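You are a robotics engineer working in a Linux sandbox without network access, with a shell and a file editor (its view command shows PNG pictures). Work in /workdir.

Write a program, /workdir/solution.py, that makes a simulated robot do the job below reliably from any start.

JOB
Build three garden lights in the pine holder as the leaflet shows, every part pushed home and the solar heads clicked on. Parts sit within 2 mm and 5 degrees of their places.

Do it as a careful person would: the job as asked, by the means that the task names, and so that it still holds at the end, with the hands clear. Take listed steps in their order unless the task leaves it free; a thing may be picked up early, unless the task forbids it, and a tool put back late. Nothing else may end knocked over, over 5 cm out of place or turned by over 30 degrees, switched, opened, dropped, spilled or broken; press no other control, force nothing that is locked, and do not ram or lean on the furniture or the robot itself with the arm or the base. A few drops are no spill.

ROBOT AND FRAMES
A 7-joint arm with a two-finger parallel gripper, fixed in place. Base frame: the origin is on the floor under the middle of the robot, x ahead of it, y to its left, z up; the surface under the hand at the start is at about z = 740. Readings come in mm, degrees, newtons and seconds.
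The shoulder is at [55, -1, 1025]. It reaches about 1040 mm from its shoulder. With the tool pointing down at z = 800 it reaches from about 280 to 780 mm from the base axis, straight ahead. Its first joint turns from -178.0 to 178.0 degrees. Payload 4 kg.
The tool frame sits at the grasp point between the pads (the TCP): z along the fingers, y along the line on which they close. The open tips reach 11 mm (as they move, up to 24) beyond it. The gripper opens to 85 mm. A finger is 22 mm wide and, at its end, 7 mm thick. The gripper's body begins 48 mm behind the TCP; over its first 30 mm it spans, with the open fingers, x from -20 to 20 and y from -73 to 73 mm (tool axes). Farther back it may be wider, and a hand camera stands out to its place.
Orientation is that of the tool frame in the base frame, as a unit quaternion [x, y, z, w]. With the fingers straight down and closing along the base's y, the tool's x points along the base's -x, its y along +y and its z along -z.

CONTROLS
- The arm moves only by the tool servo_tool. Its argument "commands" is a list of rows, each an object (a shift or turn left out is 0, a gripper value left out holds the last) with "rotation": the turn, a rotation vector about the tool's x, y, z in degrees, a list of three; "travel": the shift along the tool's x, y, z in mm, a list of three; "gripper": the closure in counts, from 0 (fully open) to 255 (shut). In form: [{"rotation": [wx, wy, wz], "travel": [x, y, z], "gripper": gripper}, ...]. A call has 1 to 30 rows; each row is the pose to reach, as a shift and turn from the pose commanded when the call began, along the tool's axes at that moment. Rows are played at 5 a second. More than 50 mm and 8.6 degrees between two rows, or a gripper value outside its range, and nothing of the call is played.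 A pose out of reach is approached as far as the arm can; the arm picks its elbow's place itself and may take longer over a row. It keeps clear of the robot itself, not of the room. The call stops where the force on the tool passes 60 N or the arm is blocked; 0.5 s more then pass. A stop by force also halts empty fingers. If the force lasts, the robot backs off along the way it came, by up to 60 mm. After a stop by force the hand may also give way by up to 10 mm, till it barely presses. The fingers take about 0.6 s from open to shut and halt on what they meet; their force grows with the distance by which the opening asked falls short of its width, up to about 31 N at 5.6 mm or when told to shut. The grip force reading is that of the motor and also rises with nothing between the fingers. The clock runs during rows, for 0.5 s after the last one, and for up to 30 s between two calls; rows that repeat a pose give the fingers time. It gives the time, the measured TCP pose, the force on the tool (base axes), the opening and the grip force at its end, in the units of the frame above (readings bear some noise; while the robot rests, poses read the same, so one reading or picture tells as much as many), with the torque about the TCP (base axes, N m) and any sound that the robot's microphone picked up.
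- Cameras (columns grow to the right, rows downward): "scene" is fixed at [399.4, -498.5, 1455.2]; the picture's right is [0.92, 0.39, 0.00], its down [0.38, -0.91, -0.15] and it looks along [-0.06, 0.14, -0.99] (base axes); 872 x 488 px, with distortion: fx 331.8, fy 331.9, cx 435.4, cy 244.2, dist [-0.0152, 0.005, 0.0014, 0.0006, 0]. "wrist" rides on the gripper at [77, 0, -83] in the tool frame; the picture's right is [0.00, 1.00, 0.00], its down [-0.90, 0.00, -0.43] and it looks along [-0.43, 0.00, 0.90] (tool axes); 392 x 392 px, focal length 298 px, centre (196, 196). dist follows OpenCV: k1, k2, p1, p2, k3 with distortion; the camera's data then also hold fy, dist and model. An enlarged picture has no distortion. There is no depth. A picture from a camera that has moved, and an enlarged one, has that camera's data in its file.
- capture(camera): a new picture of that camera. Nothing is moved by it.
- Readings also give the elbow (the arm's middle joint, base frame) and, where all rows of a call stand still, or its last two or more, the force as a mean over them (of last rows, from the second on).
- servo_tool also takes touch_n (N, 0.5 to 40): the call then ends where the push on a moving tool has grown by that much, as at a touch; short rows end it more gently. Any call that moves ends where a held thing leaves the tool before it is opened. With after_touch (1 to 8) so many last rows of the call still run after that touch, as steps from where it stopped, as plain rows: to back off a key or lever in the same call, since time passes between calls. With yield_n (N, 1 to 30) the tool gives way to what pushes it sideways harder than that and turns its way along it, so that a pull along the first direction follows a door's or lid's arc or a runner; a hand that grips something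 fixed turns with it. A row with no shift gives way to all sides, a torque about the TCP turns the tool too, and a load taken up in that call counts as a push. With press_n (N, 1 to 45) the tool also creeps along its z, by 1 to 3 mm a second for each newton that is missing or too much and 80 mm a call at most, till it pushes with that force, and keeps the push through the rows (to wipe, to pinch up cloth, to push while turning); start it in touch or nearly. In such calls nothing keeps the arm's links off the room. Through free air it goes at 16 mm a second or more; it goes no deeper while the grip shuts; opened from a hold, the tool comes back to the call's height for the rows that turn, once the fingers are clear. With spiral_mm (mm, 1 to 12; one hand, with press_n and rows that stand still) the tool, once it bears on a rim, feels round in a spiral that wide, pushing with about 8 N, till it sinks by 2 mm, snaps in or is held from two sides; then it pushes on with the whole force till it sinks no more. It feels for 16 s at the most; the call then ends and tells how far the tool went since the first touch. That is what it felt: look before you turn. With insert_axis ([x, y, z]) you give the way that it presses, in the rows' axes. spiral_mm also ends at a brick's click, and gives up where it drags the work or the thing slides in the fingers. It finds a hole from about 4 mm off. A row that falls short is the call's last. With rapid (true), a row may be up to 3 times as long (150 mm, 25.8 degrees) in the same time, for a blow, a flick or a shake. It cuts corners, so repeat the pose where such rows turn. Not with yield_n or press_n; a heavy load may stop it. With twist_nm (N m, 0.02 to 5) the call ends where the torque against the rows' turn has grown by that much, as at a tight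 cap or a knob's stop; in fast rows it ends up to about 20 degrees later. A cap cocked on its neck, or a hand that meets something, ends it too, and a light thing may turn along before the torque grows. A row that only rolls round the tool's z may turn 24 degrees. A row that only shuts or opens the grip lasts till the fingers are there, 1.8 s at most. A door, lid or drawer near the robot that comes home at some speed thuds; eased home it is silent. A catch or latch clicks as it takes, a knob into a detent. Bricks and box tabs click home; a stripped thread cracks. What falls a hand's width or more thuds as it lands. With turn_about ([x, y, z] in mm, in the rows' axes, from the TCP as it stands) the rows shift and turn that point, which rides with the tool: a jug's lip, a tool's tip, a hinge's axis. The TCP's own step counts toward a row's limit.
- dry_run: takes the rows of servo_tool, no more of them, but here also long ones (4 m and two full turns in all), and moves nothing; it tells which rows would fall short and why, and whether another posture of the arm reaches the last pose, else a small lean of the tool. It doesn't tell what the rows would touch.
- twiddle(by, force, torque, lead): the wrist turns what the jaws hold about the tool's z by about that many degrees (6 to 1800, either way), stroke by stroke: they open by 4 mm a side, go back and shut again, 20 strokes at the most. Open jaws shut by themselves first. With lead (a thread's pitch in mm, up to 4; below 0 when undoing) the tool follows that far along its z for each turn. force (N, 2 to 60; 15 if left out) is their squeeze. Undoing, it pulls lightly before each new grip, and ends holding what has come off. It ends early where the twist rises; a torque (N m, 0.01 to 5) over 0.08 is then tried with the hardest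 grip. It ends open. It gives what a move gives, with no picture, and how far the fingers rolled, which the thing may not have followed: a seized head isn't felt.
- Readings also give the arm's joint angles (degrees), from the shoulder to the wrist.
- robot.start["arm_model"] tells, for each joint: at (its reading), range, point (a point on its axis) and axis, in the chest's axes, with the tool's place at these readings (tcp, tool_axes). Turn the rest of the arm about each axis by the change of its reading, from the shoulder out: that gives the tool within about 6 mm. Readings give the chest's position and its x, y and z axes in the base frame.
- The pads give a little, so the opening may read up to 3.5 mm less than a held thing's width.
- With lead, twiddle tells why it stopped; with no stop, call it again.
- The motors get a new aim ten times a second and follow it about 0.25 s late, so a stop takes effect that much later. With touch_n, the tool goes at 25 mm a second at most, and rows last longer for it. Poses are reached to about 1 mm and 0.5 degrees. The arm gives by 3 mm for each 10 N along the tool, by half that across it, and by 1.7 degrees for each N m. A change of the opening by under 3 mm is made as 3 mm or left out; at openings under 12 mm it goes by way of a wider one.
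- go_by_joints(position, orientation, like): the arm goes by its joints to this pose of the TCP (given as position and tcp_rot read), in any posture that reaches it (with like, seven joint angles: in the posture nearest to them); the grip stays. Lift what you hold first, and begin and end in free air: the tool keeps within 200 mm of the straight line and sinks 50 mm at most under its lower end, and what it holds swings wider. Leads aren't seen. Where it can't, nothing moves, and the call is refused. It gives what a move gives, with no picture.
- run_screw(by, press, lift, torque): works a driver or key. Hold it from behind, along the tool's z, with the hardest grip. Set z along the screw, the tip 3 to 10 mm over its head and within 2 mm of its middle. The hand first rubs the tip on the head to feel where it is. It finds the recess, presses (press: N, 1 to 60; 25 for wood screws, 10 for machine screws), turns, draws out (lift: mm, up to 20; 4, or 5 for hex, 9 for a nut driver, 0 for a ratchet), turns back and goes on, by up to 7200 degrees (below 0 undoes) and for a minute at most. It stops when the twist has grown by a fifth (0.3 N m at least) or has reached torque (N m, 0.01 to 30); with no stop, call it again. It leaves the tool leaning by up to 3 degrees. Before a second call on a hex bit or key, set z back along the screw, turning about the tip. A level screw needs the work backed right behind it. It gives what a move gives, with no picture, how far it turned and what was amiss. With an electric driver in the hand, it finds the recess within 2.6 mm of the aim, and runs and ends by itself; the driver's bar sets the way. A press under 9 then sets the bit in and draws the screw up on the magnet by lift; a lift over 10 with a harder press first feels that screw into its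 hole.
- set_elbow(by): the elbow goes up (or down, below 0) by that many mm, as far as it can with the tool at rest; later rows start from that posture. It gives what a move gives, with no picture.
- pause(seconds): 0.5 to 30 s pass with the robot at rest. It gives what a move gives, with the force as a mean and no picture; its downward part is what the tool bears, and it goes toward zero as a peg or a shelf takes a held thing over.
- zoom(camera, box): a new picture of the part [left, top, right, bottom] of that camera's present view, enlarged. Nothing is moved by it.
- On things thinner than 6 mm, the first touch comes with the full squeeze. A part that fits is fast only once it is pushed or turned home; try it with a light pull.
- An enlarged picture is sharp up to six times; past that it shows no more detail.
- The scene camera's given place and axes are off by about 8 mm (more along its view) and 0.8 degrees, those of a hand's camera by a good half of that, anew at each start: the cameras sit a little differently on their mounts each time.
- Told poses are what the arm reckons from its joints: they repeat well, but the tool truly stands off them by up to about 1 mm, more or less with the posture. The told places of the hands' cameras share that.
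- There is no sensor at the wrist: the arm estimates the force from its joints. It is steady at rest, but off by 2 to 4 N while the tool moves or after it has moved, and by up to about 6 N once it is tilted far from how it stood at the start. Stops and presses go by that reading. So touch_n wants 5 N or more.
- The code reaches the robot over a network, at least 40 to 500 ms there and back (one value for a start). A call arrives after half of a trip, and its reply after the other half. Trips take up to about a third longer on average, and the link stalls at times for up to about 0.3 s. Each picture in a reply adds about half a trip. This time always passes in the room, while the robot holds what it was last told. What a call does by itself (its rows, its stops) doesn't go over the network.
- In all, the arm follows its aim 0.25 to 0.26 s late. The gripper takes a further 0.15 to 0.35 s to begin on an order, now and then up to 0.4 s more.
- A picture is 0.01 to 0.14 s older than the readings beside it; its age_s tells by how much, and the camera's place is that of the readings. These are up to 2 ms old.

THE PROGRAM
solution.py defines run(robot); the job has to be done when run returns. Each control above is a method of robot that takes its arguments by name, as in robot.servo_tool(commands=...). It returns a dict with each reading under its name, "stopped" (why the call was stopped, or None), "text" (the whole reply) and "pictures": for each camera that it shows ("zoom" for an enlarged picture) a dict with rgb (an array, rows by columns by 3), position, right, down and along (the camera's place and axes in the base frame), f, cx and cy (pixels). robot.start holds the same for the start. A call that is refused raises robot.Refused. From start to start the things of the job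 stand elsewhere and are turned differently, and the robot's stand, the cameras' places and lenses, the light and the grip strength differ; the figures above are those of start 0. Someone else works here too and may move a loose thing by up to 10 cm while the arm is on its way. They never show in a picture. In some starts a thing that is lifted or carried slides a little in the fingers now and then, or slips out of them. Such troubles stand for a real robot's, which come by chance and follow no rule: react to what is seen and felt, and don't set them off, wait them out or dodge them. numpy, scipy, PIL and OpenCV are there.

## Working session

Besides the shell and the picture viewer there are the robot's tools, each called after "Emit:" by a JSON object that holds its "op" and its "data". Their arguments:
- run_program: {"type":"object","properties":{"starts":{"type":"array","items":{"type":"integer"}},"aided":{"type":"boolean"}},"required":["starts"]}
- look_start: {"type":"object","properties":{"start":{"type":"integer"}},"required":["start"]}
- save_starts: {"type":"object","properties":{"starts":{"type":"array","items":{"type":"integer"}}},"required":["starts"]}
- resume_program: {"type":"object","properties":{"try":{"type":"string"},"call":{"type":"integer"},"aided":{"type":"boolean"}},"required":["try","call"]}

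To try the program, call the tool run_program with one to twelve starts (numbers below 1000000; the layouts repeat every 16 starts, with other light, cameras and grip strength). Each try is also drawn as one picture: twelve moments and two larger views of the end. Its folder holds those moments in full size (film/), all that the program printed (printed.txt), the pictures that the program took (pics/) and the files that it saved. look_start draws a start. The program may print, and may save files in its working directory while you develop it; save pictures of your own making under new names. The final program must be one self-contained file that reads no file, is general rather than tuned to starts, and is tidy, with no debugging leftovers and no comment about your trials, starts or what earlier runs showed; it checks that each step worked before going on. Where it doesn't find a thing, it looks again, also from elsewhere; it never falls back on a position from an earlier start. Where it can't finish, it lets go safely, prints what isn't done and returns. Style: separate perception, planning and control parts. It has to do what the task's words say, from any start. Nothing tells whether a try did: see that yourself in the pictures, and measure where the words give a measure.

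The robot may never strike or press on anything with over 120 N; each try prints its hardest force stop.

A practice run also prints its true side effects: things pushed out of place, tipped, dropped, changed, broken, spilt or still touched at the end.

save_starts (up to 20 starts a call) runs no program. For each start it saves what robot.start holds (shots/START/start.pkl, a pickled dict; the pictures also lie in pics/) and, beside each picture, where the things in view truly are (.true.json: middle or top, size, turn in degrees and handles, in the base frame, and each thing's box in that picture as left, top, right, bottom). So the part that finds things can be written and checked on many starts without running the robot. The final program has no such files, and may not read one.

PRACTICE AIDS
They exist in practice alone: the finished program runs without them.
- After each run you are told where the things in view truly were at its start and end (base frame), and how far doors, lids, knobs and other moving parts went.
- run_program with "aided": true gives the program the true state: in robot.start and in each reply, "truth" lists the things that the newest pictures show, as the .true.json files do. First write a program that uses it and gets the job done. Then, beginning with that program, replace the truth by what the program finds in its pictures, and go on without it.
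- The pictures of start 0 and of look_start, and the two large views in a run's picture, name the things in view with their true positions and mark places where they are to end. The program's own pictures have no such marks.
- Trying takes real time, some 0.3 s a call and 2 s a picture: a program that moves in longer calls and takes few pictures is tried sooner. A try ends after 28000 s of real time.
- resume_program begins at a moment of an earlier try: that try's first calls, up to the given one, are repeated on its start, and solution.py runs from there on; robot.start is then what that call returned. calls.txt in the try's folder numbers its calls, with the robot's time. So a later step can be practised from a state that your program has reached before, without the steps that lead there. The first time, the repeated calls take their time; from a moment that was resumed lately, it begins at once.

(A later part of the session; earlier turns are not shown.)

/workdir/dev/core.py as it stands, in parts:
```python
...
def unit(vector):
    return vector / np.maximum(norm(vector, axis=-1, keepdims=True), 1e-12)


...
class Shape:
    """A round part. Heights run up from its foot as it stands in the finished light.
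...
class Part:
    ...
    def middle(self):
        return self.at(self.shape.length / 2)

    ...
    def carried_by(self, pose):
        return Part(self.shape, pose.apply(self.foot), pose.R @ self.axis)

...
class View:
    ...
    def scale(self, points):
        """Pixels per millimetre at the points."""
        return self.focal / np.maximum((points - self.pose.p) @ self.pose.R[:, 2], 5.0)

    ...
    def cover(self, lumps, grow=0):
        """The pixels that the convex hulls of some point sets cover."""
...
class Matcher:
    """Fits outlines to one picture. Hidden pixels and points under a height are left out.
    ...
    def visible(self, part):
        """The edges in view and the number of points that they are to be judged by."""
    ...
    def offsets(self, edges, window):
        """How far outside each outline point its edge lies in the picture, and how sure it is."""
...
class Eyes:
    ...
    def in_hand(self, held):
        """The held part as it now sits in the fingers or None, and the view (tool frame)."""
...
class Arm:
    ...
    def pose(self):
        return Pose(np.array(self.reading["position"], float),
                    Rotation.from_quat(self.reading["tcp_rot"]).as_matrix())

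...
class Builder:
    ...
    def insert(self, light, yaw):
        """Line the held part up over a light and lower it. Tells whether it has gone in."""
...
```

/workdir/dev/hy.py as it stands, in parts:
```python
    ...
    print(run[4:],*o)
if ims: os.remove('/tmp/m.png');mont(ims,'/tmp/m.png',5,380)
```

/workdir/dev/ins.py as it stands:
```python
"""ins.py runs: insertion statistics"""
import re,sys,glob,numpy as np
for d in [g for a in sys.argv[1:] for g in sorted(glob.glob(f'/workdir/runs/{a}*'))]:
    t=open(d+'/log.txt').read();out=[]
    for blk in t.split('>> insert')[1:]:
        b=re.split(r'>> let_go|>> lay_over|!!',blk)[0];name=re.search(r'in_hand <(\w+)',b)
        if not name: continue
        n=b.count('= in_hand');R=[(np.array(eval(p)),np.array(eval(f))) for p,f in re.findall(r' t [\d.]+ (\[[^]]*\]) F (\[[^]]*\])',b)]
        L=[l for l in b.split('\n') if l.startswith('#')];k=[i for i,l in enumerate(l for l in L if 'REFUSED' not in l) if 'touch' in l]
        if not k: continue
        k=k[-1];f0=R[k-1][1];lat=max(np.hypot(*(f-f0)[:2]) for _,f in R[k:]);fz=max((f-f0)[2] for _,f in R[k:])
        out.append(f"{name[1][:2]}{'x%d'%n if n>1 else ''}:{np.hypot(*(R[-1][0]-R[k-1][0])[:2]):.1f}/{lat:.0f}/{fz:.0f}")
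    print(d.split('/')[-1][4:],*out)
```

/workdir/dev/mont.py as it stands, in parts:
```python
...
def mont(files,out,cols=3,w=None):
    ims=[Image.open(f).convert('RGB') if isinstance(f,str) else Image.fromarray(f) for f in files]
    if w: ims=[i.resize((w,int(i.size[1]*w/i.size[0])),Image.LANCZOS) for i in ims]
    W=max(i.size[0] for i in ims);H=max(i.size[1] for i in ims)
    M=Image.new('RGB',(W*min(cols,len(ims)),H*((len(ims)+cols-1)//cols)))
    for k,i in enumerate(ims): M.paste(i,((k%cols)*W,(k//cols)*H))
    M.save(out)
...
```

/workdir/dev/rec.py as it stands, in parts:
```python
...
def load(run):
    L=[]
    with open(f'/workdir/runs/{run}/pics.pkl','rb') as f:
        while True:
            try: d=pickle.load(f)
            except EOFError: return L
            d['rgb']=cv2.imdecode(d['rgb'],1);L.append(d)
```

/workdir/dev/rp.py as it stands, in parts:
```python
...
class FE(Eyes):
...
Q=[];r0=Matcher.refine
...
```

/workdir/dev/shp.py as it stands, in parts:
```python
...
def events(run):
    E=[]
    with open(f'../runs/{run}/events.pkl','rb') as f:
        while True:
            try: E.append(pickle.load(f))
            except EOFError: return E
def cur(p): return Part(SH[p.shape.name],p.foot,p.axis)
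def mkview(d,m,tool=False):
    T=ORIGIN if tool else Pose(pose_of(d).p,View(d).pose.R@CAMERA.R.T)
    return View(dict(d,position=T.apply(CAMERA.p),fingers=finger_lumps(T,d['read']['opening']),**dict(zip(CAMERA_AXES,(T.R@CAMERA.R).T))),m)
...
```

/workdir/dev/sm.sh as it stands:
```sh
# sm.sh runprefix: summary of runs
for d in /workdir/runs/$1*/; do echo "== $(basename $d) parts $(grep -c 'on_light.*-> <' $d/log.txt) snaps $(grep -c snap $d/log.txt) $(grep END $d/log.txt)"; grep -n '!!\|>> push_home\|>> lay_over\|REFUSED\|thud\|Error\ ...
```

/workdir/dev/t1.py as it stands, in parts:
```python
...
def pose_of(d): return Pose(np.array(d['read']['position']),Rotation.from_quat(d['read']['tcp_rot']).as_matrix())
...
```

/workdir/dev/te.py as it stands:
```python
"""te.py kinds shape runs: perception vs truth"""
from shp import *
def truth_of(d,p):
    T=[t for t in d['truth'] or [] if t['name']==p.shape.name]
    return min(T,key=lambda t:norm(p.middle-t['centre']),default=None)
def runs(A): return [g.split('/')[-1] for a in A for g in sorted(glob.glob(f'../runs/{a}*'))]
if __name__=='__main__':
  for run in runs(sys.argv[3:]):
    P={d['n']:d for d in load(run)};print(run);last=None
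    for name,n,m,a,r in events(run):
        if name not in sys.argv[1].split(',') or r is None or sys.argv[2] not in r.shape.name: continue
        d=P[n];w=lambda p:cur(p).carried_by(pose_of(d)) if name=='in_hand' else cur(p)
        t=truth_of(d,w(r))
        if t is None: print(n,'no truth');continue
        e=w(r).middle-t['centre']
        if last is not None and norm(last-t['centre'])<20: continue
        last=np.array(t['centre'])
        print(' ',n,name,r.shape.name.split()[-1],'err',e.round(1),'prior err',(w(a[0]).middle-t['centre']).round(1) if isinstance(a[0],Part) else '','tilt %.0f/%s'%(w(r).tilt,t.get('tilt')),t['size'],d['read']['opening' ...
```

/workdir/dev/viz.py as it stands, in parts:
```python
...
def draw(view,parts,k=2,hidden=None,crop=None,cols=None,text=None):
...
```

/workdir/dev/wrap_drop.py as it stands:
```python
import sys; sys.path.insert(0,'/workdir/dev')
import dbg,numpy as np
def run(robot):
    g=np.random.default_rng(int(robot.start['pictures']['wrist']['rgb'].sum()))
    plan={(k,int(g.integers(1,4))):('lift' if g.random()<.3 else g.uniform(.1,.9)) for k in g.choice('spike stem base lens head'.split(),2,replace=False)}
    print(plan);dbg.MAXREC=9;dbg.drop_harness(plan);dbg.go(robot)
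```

Emit:
{"op": "run_program", "data": {"starts": [48,49,54,56,57,58,59,60], "aided": true}}

```text
start 48: the program ran to its end; ended at 1262 s after 761 calls; force stops 0; side effects: none; picture: runs/018_start48/film.png
truly, at the start (base frame, mm): ground spike middle [599.0, -77.0, 773.0], turned -121.0 degrees; steel stem middle [720.0, -149.0, 802.0], turned -121.0 degrees; reflector base middle [213.0, -381.0, 777.0], turned 116.0 degrees; ribbed lens middle [137.0, -705.0, 762.0], turned 10.0 degrees; ground spike middle [563.0, -137.0, 773.0], turned -121.0 degrees; steel stem middle [684.0, -209.0, 802.0], turned -121.0 degrees; reflector base middle [70.0, -815.0, 777.0], turned -115.0 degrees; ribbed lens middle [314.0, -446.0, 762.0], turned -133.0 degrees; ground spike middle [527.0, -197.0, 773.0], turned -121.0 degrees; steel stem middle [648.0, -270.0, 802.0], turned -121.0 degrees; reflector base middle [425.0, -699.0, 777.0], turned 94.0 degrees; ribbed lens middle [139.0, -522.0, 762.0], turned 150.0 degrees; solar head middle [419.0, -289.0, 750.0], turned -151.0 degrees; solar head middle [-57.0, -720.0, 750.0], turned -79.0 degrees; solar head middle [65.0, -609.0, 750.0], turned 93.0 degrees; parts board middle [611.0, -166.0, 756.0], turned -121.0 degrees
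truly, at the end (base frame, mm): ground spike middle [471.0, -385.0, 794.0], turned -56.0 degrees; steel stem middle [315.0, -540.0, 870.0], turned 179.0 degrees; reflector base middle [471.0, -385.0, 935.0], turned 146.0 degrees; ribbed lens middle [315.0, -540.0, 963.0], turned 45.0 degrees; ground spike middle [393.0, -462.0, 794.0], turned -80.0 degrees; steel stem middle [393.0, -462.0, 870.0], turned 179.0 degrees; reflector base middle [393.0, -462.0, 935.0], turned -70.0 degrees; ribbed lens middle [471.0, -385.0, 963.0], turned 105.0 degrees; ground spike middle [315.0, -540.0, 794.0], turned 126.0 degrees; steel stem middle [471.0, -385.0, 870.0], turned -136.0 degrees; reflector base middle [315.0, -540.0, 935.0], turned 79.0 degrees; ribbed lens middle [393.0, -462.0, 963.0], turned 165.0 degrees; solar head middle [393.0, -463.0, 990.0], turned -135.0 degrees; solar head middle [315.0, -540.0, 990.0], turned 45.0 degrees; solar head middle [471.0, -385.0, 990.0], turned -135.0 degrees
Setback: the arm could not rise.
Setback: the solar head is not between the fingers.
The lights are built.

start 49: the program ran to its end; ended at 1017 s after 696 calls; force stops 0; side effects: none; picture: runs/018_start49/film.png
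truly, at the start (base frame, mm): ground spike middle [61.0, 590.0, 773.0], turned -53.0 degrees; steel stem middle [173.0, 674.0, 802.0], turned -53.0 degrees; reflector base middle [406.0, 143.0, 777.0], turned -137.0 degrees; ribbed lens middle [232.0, 362.0, 762.0], turned -101.0 degrees; ground spike middle [102.0, 534.0, 773.0], turned -53.0 degrees; steel stem middle [215.0, 618.0, 802.0], turned -53.0 degrees; reflector base middle [642.0, 442.0, 777.0], turned -42.0 degrees; ribbed lens middle [475.0, 187.0, 762.0], turned -81.0 degrees; ground spike middle [144.0, 478.0, 773.0], turned -53.0 degrees; steel stem middle [257.0, 562.0, 802.0], turned -53.0 degrees; reflector base middle [887.0, 146.0, 777.0], turned 25.0 degrees; ribbed lens middle [654.0, -93.0, 762.0], turned -54.0 degrees; solar head middle [527.0, 73.0, 750.0], turned 0.0 degrees; solar head middle [396.0, 286.0, 750.0], turned 115.0 degrees; solar head middle [701.0, -8.0, 750.0], turned 107.0 degrees; parts board middle [147.0, 567.0, 756.0], turned -53.0 degrees
truly, at the end (base frame, mm): ground spike middle [505.0, 279.0, 794.0], turned 99.0 degrees; steel stem middle [349.0, 435.0, 870.0], turned -72.0 degrees; reflector base middle [349.0, 435.0, 935.0], turned -109.0 degrees; ribbed lens middle [428.0, 356.0, 964.0], turned -119.0 degrees; ground spike middle [428.0, 356.0, 794.0], turned 100.0 degrees; steel stem middle [505.0, 279.0, 870.0], turned -103.0 degrees; reflector base middle [428.0, 356.0, 935.0], turned -29.0 degrees; ribbed lens middle [349.0, 435.0, 963.0], turned 52.0 degrees; steel stem middle [428.0, 356.0, 870.0], turned -87.0 degrees; reflector base middle [505.0, 279.0, 935.0], turned 52.0 degrees; ribbed lens middle [505.0, 279.0, 963.0], turned -12.0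 degrees; solar head middle [506.0, 279.0, 990.0], turned -45.0 degrees; solar head middle [349.0, 435.0, 990.0], turned 135.0 degrees; solar head middle [428.0, 357.0, 990.0], turned 135.0 degrees
The lights are built.

start 54: the program ran to its end; ended at 1039 s after 744 calls; force stops 0; side effects: none; picture: runs/018_start54/film.png
truly, at the start (base frame, mm): ground spike middle [66.0, 584.0, 773.0], turned -16.0 degrees; steel stem middle [104.0, 720.0, 802.0], turned -16.0 degrees; reflector base middle [558.0, 102.0, 777.0], turned -132.0 degrees; ribbed lens middle [517.0, 217.0, 762.0], turned 145.0 degrees; ground spike middle [134.0, 565.0, 773.0], turned -16.0 degrees; steel stem middle [172.0, 701.0, 802.0], turned -16.0 degrees; reflector base middle [436.0, 336.0, 777.0], turned 37.0 degrees; ribbed lens middle [506.0, 50.0, 762.0], turned -35.0 degrees; ground spike middle [201.0, 547.0, 773.0], turned -16.0 degrees; steel stem middle [239.0, 682.0, 802.0], turned -16.0 degrees; reflector base middle [579.0, 11.0, 777.0], turned -144.0 degrees; ribbed lens middle [881.0, 190.0, 762.0], turned 139.0 degrees; solar head middle [655.0, 482.0, 750.0], turned 141.0 degrees; solar head middle [311.0, 326.0, 750.0], turned 175.0 degrees; solar head middle [702.0, -82.0, 750.0], turned 116.0 degrees; parts board middle [149.0, 619.0, 756.0], turned -16.0 degrees
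truly, at the end (base frame, mm): ground spike middle [350.0, 505.0, 794.0], turned 55.0 degrees; steel stem middle [350.0, 505.0, 870.0], turned -46.0 degrees; reflector base middle [505.0, 350.0, 935.0], turned -102.0 degrees; ribbed lens middle [350.0, 505.0, 963.0], turned 173.0 degrees; steel stem middle [428.0, 427.0, 870.0], turned -61.0 degrees; reflector base middle [350.0, 505.0, 935.0], turned 50.0 degrees; ribbed lens middle [428.0, 427.0, 963.0], turned 8.0 degrees; ground spike middle [505.0, 350.0, 794.0], turned -131.0 degrees; steel stem middle [505.0, 350.0, 870.0], turned -60.0 degrees; reflector base middle [428.0, 427.0, 935.0], turned -70.0 degrees; ribbed lens middle [505.0, 350.0, 963.0], turned 170.0 degrees; solar head middle [428.0, 428.0, 991.0], turned 135.0 degrees; solar head middle [505.0, 350.0, 990.0], turned 135.0 degrees; solar head middle [350.0, 505.0, 990.0], turned 135.0 degrees
Setback: the ribbed lens is not between the fingers.
The lights are built.

start 56: the program ran to its end; ended at 1135 s after 822 calls; force stops 0; side effects: none; picture: runs/018_start56/film.png
truly, at the start (base frame, mm): ground spike middle [546.0, -98.0, 773.0], turned -119.0 degrees; steel stem middle [668.0, -167.0, 802.0], turned -119.0 degrees; reflector base middle [351.0, -289.0, 777.0], turned 68.0 degrees; ribbed lens middle [494.0, -534.0, 762.0], turned -141.0 degrees; ground spike middle [511.0, -159.0, 773.0], turned -119.0 degrees; steel stem middle [634.0, -228.0, 802.0], turned -119.0 degrees; reflector base middle [97.0, -838.0, 777.0], turned 38.0 degrees; ribbed lens middle [236.0, -328.0, 762.0], turned -70.0 degrees; ground spike middle [477.0, -220.0, 773.0], turned -119.0 degrees; steel stem middle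 [600.0, -289.0, 802.0], turned -119.0 degrees; reflector base middle [213.0, -777.0, 764.0], turned 118.0 degrees; ribbed lens middle [492.0, -743.0, 762.0], turned 154.0 degrees; solar head middle [257.0, -439.0, 750.0], turned 37.0 degrees; solar head middle [76.0, -620.0, 750.0], turned -119.0 degrees; solar head middle [-33.0, -747.0, 750.0], turned -61.0 degrees; dish block middle [204.0, -654.0, 751.0], turned -137.0 degrees
truly, at the end (base frame, mm): ground spike middle [427.0, -428.0, 794.0], turned 147.0 degrees; steel stem middle [349.0, -505.0, 870.0], turned -171.0 degrees; reflector base middle [505.0, -350.0, 935.0], turned 68.0 degrees; ribbed lens middle [427.0, -428.0, 964.0], turned -141.0 degrees; ground spike middle [349.0, -505.0, 794.0], turned 123.0 degrees; steel stem middle [427.0, -428.0, 870.0], turned -164.0 degrees; reflector base middle [427.0, -428.0, 935.0], turned 83.0 degrees; ribbed lens middle [505.0, -350.0, 963.0], turned -56.0 degrees; ground spike middle [505.0, -350.0, 794.0], turned -46.0 degrees; steel stem middle [505.0, -350.0, 870.0], turned -134.0 degrees; reflector base middle [349.0, -505.0, 935.0], turned -38.0 degrees; ribbed lens middle [349.0, -505.0, 963.0], turned 154.0 degrees; solar head middle [428.0, -428.0, 990.0], turned 45.0 degrees; solar head middle [505.0, -350.0, 990.0], turned -135.0 degrees; solar head middle [349.0, -505.0, 990.0], turned -135.0 degrees
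Setback: the fingers met something beside the solar head.
Setback: the arm was stopped on its way.
Setback: the arm was stopped on its way.
The lights are built.

start 57: the program ran to its end; ended at 1149 s after 714 calls; force stops 0; side effects: none; picture: runs/018_start57/film.png
truly, at the start (base frame, mm): ground spike middle [703.0, -22.0, 773.0], turned -132.0 degrees; steel stem middle [807.0, -117.0, 802.0], turned -132.0 degrees; reflector base middle [380.0, -694.0, 777.0], turned -74.0 degrees; ribbed lens middle [428.0, -554.0, 762.0], turned 45.0 degrees; ground spike middle [656.0, -74.0, 773.0], turned -132.0 degrees; steel stem middle [760.0, -169.0, 802.0], turned -132.0 degrees; reflector base middle [25.0, -676.0, 777.0], turned -122.0 degrees; ribbed lens middle [101.0, -482.0, 762.0], turned 17.0 degrees; ground spike middle [609.0, -126.0, 773.0], turned -132.0 degrees; steel stem middle [713.0, -221.0, 802.0], turned -132.0 degrees; reflector base middle [279.0, -438.0, 777.0], turned 2.0 degrees; ribbed lens middle [117.0, -729.0, 762.0], turned 133.0 degrees; solar head middle [359.0, -262.0, 750.0], turned 86.0 degrees; solar head middle [486.0, -472.0, 750.0], turned -8.0 degrees; solar head middle [206.0, -497.0, 750.0], turned -130.0 degrees; parts board middle [697.0, -112.0, 756.0], turned -132.0 degrees
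truly, at the end (base frame, mm): ground spike middle [385.0, -470.0, 794.0], turned 60.0 degrees; steel stem middle [540.0, -315.0, 870.0], turned -146.0 degrees; reflector base middle [385.0, -470.0, 935.0], turned -61.0 degrees; ribbed lens middle [541.0, -315.0, 963.0], turned 45.0 degrees; ground spike middle [464.0, -392.0, 794.0], turned 60.0 degrees; steel stem middle [464.0, -392.0, 870.0], turned -162.0 degrees; reflector base middle [540.0, -315.0, 935.0], turned -62.0 degrees; ribbed lens middle [464.0, -393.0, 963.0], turned 60.0 degrees; ground spike middle [540.0, -315.0, 794.0], turned 45.0 degrees; steel stem middle [385.0, -470.0, 870.0], turned -177.0 degrees; reflector base middle [464.0, -393.0, 935.0], turned 17.0 degrees; ribbed lens middle [385.0, -471.0, 963.0], turned 166.0 degrees; solar head middle [385.0, -471.0, 990.0], turned 45.0 degrees; solar head middle [541.0, -315.0, 990.0], turned -135.0 degrees; solar head middle [464.0, -393.0, 990.0], turned -135.0 degrees
The lights are built.

start 58: the program ran to its end; ended at 1048 s after 724 calls; force stops 0; side effects: none; picture: runs/018_start58/film.png
truly, at the start (base frame, mm): ground spike middle [519.0, 367.0, 773.0], turned -84.0 degrees; steel stem middle [659.0, 381.0, 802.0], turned -84.0 degrees; reflector base middle [425.0, -194.0, 777.0], turned 158.0 degrees; ribbed lens middle [727.0, -344.0, 762.0], turned 92.0 degrees; ground spike middle [526.0, 297.0, 773.0], turned -84.0 degrees; steel stem middle [666.0, 311.0, 802.0], turned -84.0 degrees; reflector base middle [444.0, -474.0, 777.0], turned -50.0 degrees; ribbed lens middle [503.0, 35.0, 762.0], turned -34.0 degrees; ground spike middle [533.0, 228.0, 773.0], turned -84.0 degrees; steel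 stem middle [673.0, 241.0, 802.0], turned -84.0 degrees; reflector base middle [560.0, -273.0, 777.0], turned 55.0 degrees; ribbed lens middle [490.0, -388.0, 762.0], turned -121.0 degrees; solar head middle [528.0, -61.0, 750.0], turned 38.0 degrees; solar head middle [508.0, -177.0, 750.0], turned -175.0 degrees; solar head middle [555.0, -516.0, 750.0], turned 113.0 degrees
truly, at the end (base frame, mm): ground spike middle [605.0, 110.0, 794.0], turned 79.0 degrees; steel stem middle [605.0, 110.0, 870.0], turned -98.0 degrees; reflector base middle [605.0, 0.0, 935.0], turned -172.0 degrees; ribbed lens middle [605.0, -110.0, 963.0], turned 106.0 degrees; ground spike middle [605.0, 0.0, 794.0], turned -145.0 degrees; steel stem middle [605.0, 0.0, 870.0], turned -112.0 degrees; reflector base middle [605.0, -110.0, 935.0], turned -20.0 degrees; ribbed lens middle [605.0, 110.0, 963.0], turned -152.0 degrees; ground spike middle [605.0, -110.0, 794.0], turned -32.0 degrees; steel stem middle [605.0, -110.0, 870.0], turned -126.0 degrees; reflector base middle [605.0, 110.0, 935.0], turned 101.0 degrees; ribbed lens middle [605.0, 0.0, 963.0], turned -75.0 degrees; solar head middle [605.0, 111.0, 990.0], turned 90.0 degrees; solar head middle [605.0, 0.0, 990.0], turned -90.0 degrees; solar head middle [605.0, -110.0, 990.0], turned 90.0 degrees
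The lights are built.

start 59: the program ran to its end; ended at 1257 s after 909 calls; force stops 0; side effects: none; picture: runs/018_start59/film.png
truly, at the start (base frame, mm): ground spike middle [462.0, 560.0, 773.0], turned -88.0 degrees; steel stem middle [602.0, 564.0, 802.0], turned -88.0 degrees; reflector base middle [616.0, 118.0, 777.0], turned 120.0 degrees; ribbed lens middle [383.0, -290.0, 762.0], turned 122.0 degrees; ground spike middle [464.0, 490.0, 773.0], turned -88.0 degrees; steel stem middle [604.0, 494.0, 802.0], turned -88.0 degrees; reflector base middle [761.0, -43.0, 777.0], turned 178.0 degrees; ribbed lens middle [500.0, -205.0, 762.0], turned 95.0 degrees; ground spike middle [466.0, 420.0, 773.0], turned -88.0 degrees; steel stem middle [607.0, 424.0, 802.0], turned -88.0 degrees; reflector base middle [688.0, -163.0, 777.0], turned 86.0 degrees; ribbed lens middle [482.0, -297.0, 762.0], turned 121.0 degrees; solar head middle [525.0, -91.0, 750.0], turned 97.0 degrees; solar head middle [459.0, 11.0, 750.0], turned 161.0 degrees; solar head middle [364.0, -157.0, 750.0], turned -108.0 degrees; parts board middle [519.0, 491.0, 756.0], turned -88.0 degrees
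truly, at the end (base frame, mm): ground spike middle [555.0, 39.0, 794.0], turned 102.0 degrees; steel stem middle [555.0, 260.0, 870.0], turned -104.0 degrees; reflector base middle [555.0, 260.0, 935.0], turned 179.0 degrees; ribbed lens middle [555.0, 39.0, 963.0], turned 165.0 degrees; ground spike middle [555.0, 150.0, 794.0], turned -167.0 degrees; steel stem middle [555.0, 150.0, 870.0], turned -118.0 degrees; reflector base middle [555.0, 39.0, 935.0], turned 178.0 degrees; ribbed lens middle [555.0, 260.0, 963.0], turned 155.0 degrees; steel stem middle [555.0, 39.0, 870.0], turned -134.0 degrees; reflector base middle [555.0, 150.0, 935.0], turned 117.0 degrees; ribbed lens middle [555.0, 150.0, 963.0], turned 173.0 degrees; solar head middle [555.0, 39.0, 990.0], turned 90.0 degrees; solar head middle [555.0, 260.0, 990.0], turned -89.0 degrees; solar head middle [556.0, 150.0, 990.0], turned -90.0 degrees
The lights are built.

start 60: the program ran to its end; ended at 932 s after 687 calls; force stops 0; side effects: none; picture: runs/018_start60/film.png
truly, at the start (base frame, mm): ground spike middle [476.0, 398.0, 773.0], turned -86.0 degrees; steel stem middle [616.0, 409.0, 802.0], turned -86.0 degrees; reflector base middle [630.0, 31.0, 777.0], turned 164.0 degrees; ribbed lens middle [381.0, -276.0, 762.0], turned -162.0 degrees; ground spike middle [481.0, 328.0, 773.0], turned -86.0 degrees; steel stem middle [621.0, 339.0, 802.0], turned -86.0 degrees; reflector base middle [618.0, -119.0, 777.0], turned 36.0 degrees; ribbed lens middle [747.0, -233.0, 762.0], turned 132.0 degrees; ground spike middle [487.0, 258.0, 773.0], turned -86.0 degrees; steel stem middle [627.0, 269.0, 802.0], turned -86.0 degrees; reflector base middle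 [477.0, -300.0, 777.0], turned 9.0 degrees; ribbed lens middle [529.0, -434.0, 762.0], turned 82.0 degrees; solar head middle [361.0, -22.0, 750.0], turned -159.0 degrees; solar head middle [426.0, -526.0, 750.0], turned 40.0 degrees; solar head middle [420.0, -136.0, 750.0], turned 90.0 degrees; dish block middle [600.0, -320.0, 751.0], turned -90.0 degrees
truly, at the end (base frame, mm): ground spike middle [555.0, 0.0, 794.0], turned 133.0 degrees; steel stem middle [555.0, 110.0, 870.0], turned -98.0 degrees; reflector base middle [555.0, 0.0, 935.0], turned 166.0 degrees; ribbed lens middle [555.0, 111.0, 963.0], turned -101.0 degrees; steel stem middle [555.0, -110.0, 870.0], turned -127.0 degrees; reflector base middle [555.0, 111.0, 935.0], turned 52.0 degrees; ribbed lens middle [555.0, -110.0, 963.0], turned 131.0 degrees; ground spike middle [555.0, -110.0, 794.0], turned -47.0 degrees; steel stem middle [555.0, 0.0, 870.0], turned -110.0 degrees; reflector base middle [555.0, -110.0, 935.0], turned 24.0 degrees; ribbed lens middle [555.0, 0.0, 964.0], turned 99.0 degrees; solar head middle [555.0, 111.0, 990.0], turned -90.0 degrees; solar head middle [555.0, 0.0, 990.0], turned 91.0 degrees; solar head middle [555.0, -110.0, 990.0], turned 90.0 degrees
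The lights are built.
```

```bash
cd /workdir/dev; cp core.py keep/core_018.py; sed -i 's/\\|REFUSED//' sm.sh; sh sm.sh 018 170; python3 ins.py 018
```

```text
== 018_start48 parts 15 snaps 3 END real 832 sim 1261.7
632:!! fetch the arm could not rise
717:!! fetch the solar head is not between the fingers
== 018_start49 parts 15 snaps 3 END real 684 sim 1016.6
== 018_start54 parts 15 snaps 3 END real 710 sim 1039.0
633:!! fetch the ribbed lens is not between the fingers
== 018_start56 parts 15 snaps 3 END real 787 sim 1134.8
476:>> lay_over 
725:!! fetch the fingers met something beside the solar head
860:#739 go_by_ t 1019.6 [-30.5, -735.2, 1019.7] the held thing left the tool; the commanded pose is now the  {'heard': 'thud'}
861:!! insert the arm was stopped on its way
898:#769 go_by_ t 1060.0 [95.5, -676.6, 1024.7] the held thing left the tool; the commanded pose is now the  {'heard': 'thud'}
899:!! insert the arm was stopped on its way
== 018_start57 parts 15 snaps 3 END real 793 sim 1149.2
== 018_start58 parts 15 snaps 3 END real 711 sim 1047.5
== 018_start59 parts 16 snaps 3 END real 896 sim 1256.8
134:>> lay_over 
696:>> lay_over 
== 018_start60 parts 15 snaps 3 END real 647 sim 931.6
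start48 sp:0.4/3/-1 sp:0.7/2/3 sp:0.8/1/-0 st:1.2/3/25 st:1.8/2/25 st:1.2/3/26 ba:0.1/2/25 ba:0.8/3/25 ba:1.1/4/25 le:0.1/4/26 le:1.3/2/26 le:0.8/4/26 he:0.5/2/19 he:0.4/2/20 he:0.7/4/17
start49 sp:0.6/1/-2 sp:0.9/3/-0 sp:0.1/1/-2 st:1.1/3/21 st:0.3/3/24 st:1.3/2/23 ba:1.2/5/26 ba:0.8/3/26 ba:1.3/3/26 le:1.1/3/20 le:0.4/3/23 le:0.4/3/21 he:0.5/5/19 he:0.4/3/19 he:0.2/2/20
start54 sp:0.5/2/3 sp:0.4/3/0 sp:0.1/2/2 st:1.2/4/26 st:0.7/3/25 st:0.9/4/25 ba:0.8/3/25 ba:0.6/2/26 ba:0.4/3/25 le:0.4/2/20 le:0.6/2/21 le:0.6/3/23 he:0.1/3/17 he:0.5/4/19 he:1.1/2/18
start56 sp:0.9/3/-1 sp:0.1/0/2 sp:0.2/3/1 st:1.2/3/23 st:1.6/3/26 st:1.2/3/26 ba:0.7/3/25 ba:0.6/2/25 ba:1.1/3/26 le:0.4/3/26 le:0.7/2/26 le:0.3/4/26 he:0.5/2/17 he:0.4/1/21 he:0.7/2/24
start57 sp:0.6/0/2 sp:0.3/2/0 sp:0.7/2/1 st:0.6/4/25 st:0.5/3/26 st:1.5/3/26 ba:0.6/3/26 ba:0.3/3/26 ba:0.6/2/26 le:0.6/4/25 lex2:0.7/1/24 le:1.1/3/25 he:0.4/2/20 he:0.2/1/19 he:0.9/1/19
start58 sp:0.6/4/-1 sp:0.6/1/0 sp:0.7/1/-0 st:0.6/4/25 st:0.6/3/24 st:1.0/3/25 ba:1.1/4/26 ba:0.8/5/25 ba:0.1/3/27 le:0.5/3/26 le:0.7/4/25 le:0.5/2/26 he:0.3/3/17 he:1.3/2/17 he:0.1/4/19
start59 spx8:0.4/1/2 sp:0.7/3/0 sp:0.2/1/2 sp:0.8/2/-0 st:1.2/4/25 st:1.5/5/25 st:1.3/2/25 ba:0.7/3/26 ba:0.4/4/26 ba:0.9/3/25 lex8:1.1/2/3 le:0.5/2/25 le:0.4/3/24 le:0.8/4/26 he:0.3/4/19 he:0.4/2/20 he:0.8/4/20
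start60 sp:0.4/2/0 sp:0.7/3/0 sp:0.5/2/1 st:0.9/2/20 st:1.2/2/18 st:1.0/2/24 ba:0.4/2/27 ba:0.9/2/25 ba:1.0/2/26 le:0.7/3/22 le:0.3/2/21 le:0.4/2/20 he:0.7/2/21 he:1.4/3/20 he:0.4/1/20
```

```bash
cd /workdir/dev; cat > ln.sh <<'EOF'
# ln.sh run from to : condensed raw lines
sed -n "$2,$3p" /workdir/runs/$1/log.txt | grep -v 'pause\|^>> choose' | sed -E 's/<light[^>]*>//; s/servo_ comma=/r/; s/ t [0-9.]+ \[/ [/; s/ g [0-9.]+ q/ q/; s/(in_hand) <[^>]*> ->/\1/; s/, /,/g; s/ +/ /g' | cut -c1-${4:-150}
EOF
sh ln.sh 018_start59 76 100; grep mount ../runs/018_start59/log.txt; python3 - <<'EOF'
from te import *
run='018_start59';P={d['n']:d for d in load(run)}
for name,n,m,a,r in events(run):
    if r is not None and name=='in_hand' and (n<100 or r.shape.name=='ribbed lens'):
        d=P[n];w=cur(r).carried_by(pose_of(d));t=truth_of(d,w);print(n,r.shape.name[-4:],w.middle.round(1),round(w.tilt,1),t['centre'],t['tilt'])
EOF
```

```text
#80 go_by_ [573.7,412.6,933.1] F [0.9,-0.6,1.9] o 22.8 q [43,36,-1,86,20,31,84] 
#81 go_by_ [676.6,173.9,963.6] F [0.4,0.9,2.3] o 22.8 q [15,27,0,107,2,0,75] 
#82 go_by_joints {'position': [538.98,31.17,975.86],'like': [-20.3,16.9,0.0,133.64,74.8,-40.85,-35.69],'orientation': [0.86,0.23,0.45,-0.12]} REFUSED 
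#83 r14 [538.7,31.7,976.0] F [1.2,1.2,3.0] o 22.8 q [-71,38,-72,132,11,-9,36] 
#84 go_by_ [539.1,32.0,912.7] F [1.8,-0.1,4.1] o 22.8 q [-20,28,0,138,60,-47,-15] 
 = in_hand <spike m[-13.7 0.1 42.1] t136.5 y-0> spike136:0.68 0.2s
#87 r5 [538.3,30.6,912.2] F [-0.2,1.0,2.1] o 22.8 q [-19,22,-5,130,80,-28,-42] 
#89 r30 touch=7.0 [538.3,31.1,893.6] F [-0.3,2.6,2.9] o 22.8 q [-18,25,-4,131,72,-29,-34] stopped in row 11: the force on the tool changed by as much 
#90 r4 [538.2,30.8,912.0] F [1.1,1.8,1.7] o 22.8 q [-19,22,-5,130,79,-28,-42] 
 = in_hand <spike m[-13.8 -0. 41.2] t135.0 y-0> spike135:0.68 0.2s
#93 r2 [537.7,30.0,911.6] F [2.0,0.2,3.6] o 22.8 q [-19,23,-4,131,75,-30,-36] 
#95 r2 [538.7,30.7,910.2] F [0.7,-0.4,3.0] o 22.8 q [-19,23,-4,132,73,-30,-35] 
#97 r30 touch=7.0 [538.5,30.8,893.3] F [-1.3,0.7,3.5] o 22.8 q [-18,26,-3,132,68,-31,-28] stopped in row 10: the force on the tool changed by as much 
#98 r4 [538.6,30.5,910.3] F [-1.6,1.2,1.0] o 22.8 q [-19,23,-5,131,74,-29,-35] 
 = in_hand <spike m[-14. 0. 41.] t134.2 y-0> spike139:0.76 0.2s
#101 r2 [538.8,31.1,910.1] F [-1.5,1.7,0.8] o 22.8 q [-20,24,-5,131,74,-31,-34] 
#103 r29 touch=7.0 [538.9,31.1,892.9] F [1.4,0.3,3.8] o 22.8 q [-19,26,-3,132,68,-33,-27] stopped in row 10: the force on the tool changed by as much 
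#104 r4 [538.7,31.2,910.1] F [1.7,0.2,1.0] o 22.8 q [-20,24,-5,132,73,-31,-34] 
   mount [0.86, -1.74, 1.43, 1.02, 0.22, -0.33] <light[554.8 260.3 814.9] 0> <light[554.9 150.3 814.9] 0> <light[554.9  40.3 814.9] 0>
78 pike [461.9 560.4 852.9] 90.9 [462.0, 560.0, 853.0] 90
86 pike [562.2  45.1 877.1] 11.5 [556.0, 40.0, 884.0] 4
92 pike [553.8  40.2 872.5] 1.7 [549.0, 36.0, 881.0] 9
542 lens [ 383.7 -288.5  842.2] 0.1 [384.0, -289.0, 842.0] 0
548 lens [ 552.6  258.8 1018.2] 2.8 [556.0, 260.0, 1021.0] 0
563 lens [ 555.5  260.2 1003.5] 0.3 [559.0, 262.0, 1006.0] 3
567 lens [ 555.5  259.8 1003.3] 0.3 [559.0, 261.0, 1006.0] 3
582 lens [ 556.5  261.1 1003.5] 0.6 [560.0, 262.0, 1006.0] 3
588 lens [ 553.5  259.5 1003.9] 0.3 [557.0, 261.0, 1007.0] 3
594 lens [ 555.6  261.3 1004.2] 0.3 [559.0, 263.0, 1007.0] 3
600 lens [ 555.4  259.2 1003.8] 0.3 [559.0, 260.0, 1007.0] 3
606 lens [ 553.9  260.8 1003.5] 0.3 [557.0, 262.0, 1006.0] 3
622 lens [748.3 -19.5 842.5] 0.1 [752.0, -20.0, 845.0] 3
658 lens [ 500.2 -204.2  842.4] 0.1 [500.0, -205.0, 842.0] 0
663 lens [ 554.6  260.4 1015.2] 0.1 [555.0, 260.0, 1015.0] 0
705 lens [ 482.  -296.4  842.2] 0.1 [482.0, -297.0, 842.0] 0
710 lens [ 554.8  150.8 1016.8] 0.4 [555.0, 150.0, 1017.0] 1
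749 lens [755.3 -20.6 842.5] 0.4 [756.0, -21.0, 843.0] 1
753 lens [ 555.2   40.  1015.1] 0.2 [555.0, 40.0, 1015.0] 0
```

```bash
cd /workdir/dev; cat > /tmp/a.py <<'EOF'
import sys; sys.path.insert(0,'/workdir/dev')
from rp import *
import os,dbg
ims=[]
run='018_start59';P={d['n']:d for d in load(run)}
for name,n,m,a,r in events(run):
    if name=='in_hand' and n in(78,86,542,548):
        Q.clear();x,v=FE(P[n],m).in_hand(cur(a[0]));ims+= [draw(v,[x],1,cols=[(255,0,0)])]
        print(n,'prior',dbg.fmt(a[0]),'truth',(truth_of(P[n],x.carried_by(pose_of(P[n])))['centre']-pose_of(P[n]).p)@pose_of(P[n]).R,'\n  ',dbg.fmt(Q).replace('  ',' '),v.rgb.shape,v.scale(x.waist))
os.remove('/tmp/m.png');mont([i[20:-90,70:-70] for i in ims],'/tmp/m.png',4,470)
EOF
python3 /tmp/a.py
```

```text
78 prior <spike m[-12.8  -0.   31.7] t126.1 y-0> truth [-13.7  -0.2  31.9] 
   q0.81<spike m[-14.1  0.1 32.6] t124.9 y-0> q0.80<spike m[-13.8  0.1 32.3] t125.0 y-0> q0.78<spike m[-13.1  0.1 31.4] t125.3 y-0> q0.80<spike m[-14.  0.1 32.5] t124.9 y-0> q0.80<spike m[-13.8  0.1 32.2] t125.0 y-0> q0.80<spike m[-13.6  0.1 31.9] t125.0 y-0> q0.79<spike m[-13.3  0.1 31.7] t125.1 y-0> q0.78<spike m[-13.1  0.1 31.4] t125.2 y-0> (392, 392, 3) 3.8745458291676877
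86 prior <spike m[-13.6   0.1  31.9] t125.0 y-0> truth [-12.5   1.4  31.6] 
   q0.67<spike m[-17.6  0.1 44.4] t133.0 y-0> q0.68<spike m[-13.7  0.1 42.2] t136.5 y-0> q0.40<spike m[-14.6  0.2 31. ] t125.0 y-1> q0.69<spike m[-13.7  0.1 42.1] t136.5 y-0> q0.65<spike m[-12.7  0.1 40.8] t136.8 y-0> q0.66<spike m[-11.6  0.2 39.4] t137.0 y-0> q0.65<spike m[-10.4  0.2 38.2] t137.8 y-0> q0.63<spike m[-9.1 0.2 37. ] t138.4 y-0> (392, 392, 3) 3.6810514610942677
542 prior <lens m[-0.2  0.3 24.4] t179.7 y104> truth [ 0.1  0.1 24.5] 
   q0.70<lens m[-3.9 -0. 26.9] t177.0 y7> q0.71<lens m[-0.5 -0. 24.3] t179.7 y76> q0.71<lens m[-0.5 -0. 24.3] t179.7 y76> q0.71<lens m[-0.5 -0.1 24.3] t179.7 y74> q0.71<lens m[-0.5 -0.1 24.3] t179.7 y74> q0.71<lens m[-0.5 -0.1 24.3] t179.7 y74> q0.71<lens m[-0.5 -0.1 24.3] t179.7 y74> q0.71<lens m[-0.5 -0.1 24.3] t179.7 y76> (392, 392, 3) 3.914326001461067
548 prior <lens m[-0.5 -0.1 24.3] t179.7 y74> truth [-0.2  0.6 18.6] 
   q0.69<lens m[-3.7 -0.1 21.3] t177.0 y4> q0.55<lens m[-7.5 -0.1 23.4] t173.0 y2> q0.23<lens m[-1.2 -0.1 24.7] t178.2 y7> q0.69<lens m[-3.7 -0.1 21.3] t177.0 y4> q0.70<lens m[-3.7 -0.1 21.3] t177.0 y4> q0.70<lens m[-3.7 -0. 21.3] t177.0 y4> q0.71<lens m[-3.8 -0.1 21.4] t177.0 y4> q0.70<lens m[-3.8 -0.1 21.4] t177.0 y4> (392, 392, 3) 3.969512314778512
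```

View /tmp/m.png

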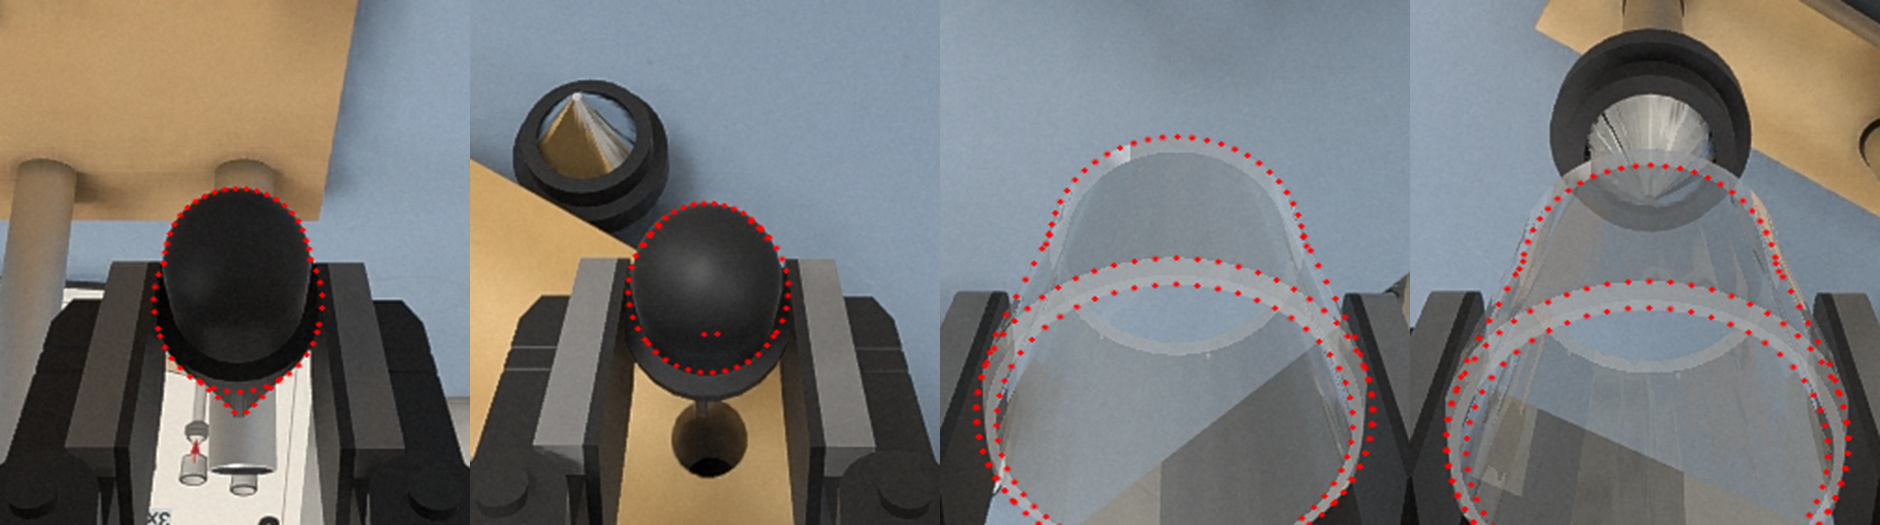

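```bash
cd /workdir/dev; cat > /tmp/a.py <<'EOF'
import sys; sys.path.insert(0,'/workdir/dev')
from rp import *
O=collections.defaultdict(list)
for run in runs(['018_start4','018_start5']):
    P={d['n']:d for d in load(run)}
    for name,n,m,a,r in events(run):
        if name=='locate' and r is not None and r.shape.name=='ribbed lens':
            v=mkview(P[n],m);M=Matcher(v,r.waist,v.cover(v.picture['fingers'],3))
            for rr in (19.8,22.8):
                s=Shape('x',((rr,0,None),(rr,1,None)),rims=((rr,0,0),),clear=True);e,_=M.visible(Part(s,r.foot,r.axis));o,su=M.offsets(e,1.0)
                side=unit(e.points-r.foot)@unit((v.pose.p-r.foot)*LEVEL)
                for k,sel in (('near',side>.6),('side',abs(side)<.4),('far',side<-.6)): O[rr,k].append((np.median(o[sel]),su[sel].mean()))
for k in O: print(k,np.median(O[k],0).round(2).tolist(),np.std(O[k],0).round(2).tolist())
EOF
python3 /tmp/a.py; sh ln.sh 018_start48 627 636 220; sh ln.sh 018_start48 708 717;  sh ln.sh 018_start56 718 725; python3 te.py locate head 018_start48 018_start56
```

```text
(19.8, 'near') [0.13, 1.0] [0.12, 0.04]
(19.8, 'side') [0.16, 1.0] [0.04, 0.0]
(19.8, 'far') [0.16, 1.0] [0.1, 0.04]
(22.8, 'near') [0.03, 1.0] [0.14, 0.0]
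(22.8, 'side') [0.05, 1.0] [0.11, 0.03]
(22.8, 'far') [0.01, 0.98] [0.11, 0.1]
#547 r10 touch=7.0 [136.9,-703.1,786.3] F [-0.8,1.5,0.0] o 68.8 q [-83,64,3,47,-2,62,-6] 
 = locate <lens m[ 136.9 -704.7 762.4] t0.0 y146> -> <lens m[ 136.9 -704.7 762.6] t0.0 y8> lens0:0.81 0.1s
#550 r3 [137.1,-703.3,787.0] F [-1.0,1.4,0.3] o 50.8 q [-83,64,3,47,-2,62,-6] 
#551 r8 [136.9,-703.1,864.8] F [0.4,1.0,-0.6] o 36.0 q [-83,60,1,43,0,71,-6] stopped in row 7: the held thing left the tool; the commande 
!! fetch the arm could not rise
>> recover 
#553 r8 [136.6,-702.8,944.7] F [0.4,1.9,-1.4] o 0.0 q [-83,58,1,32,0,84,-6] 
>> look_round [ 136.9 -703.1 864.7]
#615 r2 [418.6,-288.5,805.5] F [0.5,2.3,-1.1] o 74.8 q [-43,36,-1,108,-8,31,49] 
#617 r2 [417.5,-288.5,804.4] F [0.0,2.1,-0.6] o 74.8 q [-43,36,-1,108,-8,31,49] 
#619 r2 [419.1,-287.5,802.1] F [0.5,2.4,-0.7] o 74.8 q [-43,36,-1,108,-8,31,49] 
#621 r10 touch=7.0 [418.4,-287.8,762.6] F [0.4,1.6,1.0] o 74.8 q [-44,41,-2,110,-9,24,50] 
 = locate <head m[ 418.3 -288.4 749.5] t0.2 y147> -> None head0:0.16 0.0s
!! fetch the solar head is not between the fingers
#621 r2 [75.8,-619.3,804.9] F [-0.9,0.3,1.6] o 74.9 q [-88,55,2,65,-2,60,0] 
#623 r2 [76.3,-621.0,803.2] F [-0.7,1.3,1.1] o 74.9 q [-88,55,2,64,-2,61,0] 
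#625 r2 [76.4,-619.8,802.3] F [-0.7,1.2,0.1] o 74.9 q [-88,55,2,64,-2,61,0] 
#627 r9 touch=7.0 [75.6,-620.1,774.8] F [0.3,1.8,0.6] o 75.3 q [-88,57,2,65,-2,58,-1] stopped in row 8: the force on the tool changed by as much a 
!! fetch the fingers met something beside the solar head
018_start48
  612 locate head err [-0.7  0.6 -0.5] prior err [-0.4  1.  -0.2] tilt 0/0 [59.0, 59.0, 20.0] 74.8
  638 locate head err [-0.4  0.1 -0.4] prior err [-0.8 -0.1 -0.2] tilt 0/0 [59.0, 59.0, 20.0] 75.2
  679 locate head err [-0.8  0.4 -0.3] prior err [-0.2  0.7 -0.2] tilt 0/0 [59.0, 59.0, 20.0] 75.6
  722 locate head err [ 0.2  0.8 -0.5] prior err [-0.1  0.6 -0.2] tilt 0/0 [59.0, 59.0, 20.0] 75.2
018_start56
  618 locate head err [ 0.1 -0.2 -0.1] prior err [ 0.3 -1.  -0.2] tilt 0/0 [59.0, 59.0, 20.0] 74.9
  638 locate head err [ 0.6  0.4 -0.2] prior err [-0.  -0.5 -0.2] tilt 0/0 [59.0, 59.0, 20.0] 74.9
  683 locate head err [ 1.1  0.6 -0.2] prior err [ 1.  -0.1 -0. ] tilt 0/0 [59.0, 59.0, 20.0] 74.9
  725 locate head err [ 1.2 -0.4 -0.2] prior err [ 0.8 -1.4 -0.1] tilt 0/0 [59.0, 59.0, 20.0] 75.3
  752 locate head err [ 0.5 -0.2 -0.1] prior err [ 0.1 -1.1 -0.1] tilt 0/0 [59.0, 59.0, 20.0] 74.9
  783 locate head err [ 0.  -0.  -0.1] prior err [ 0.4 -0.3 -0.1] tilt 0/0 [59.0, 59.0, 20.0] 75.3
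```

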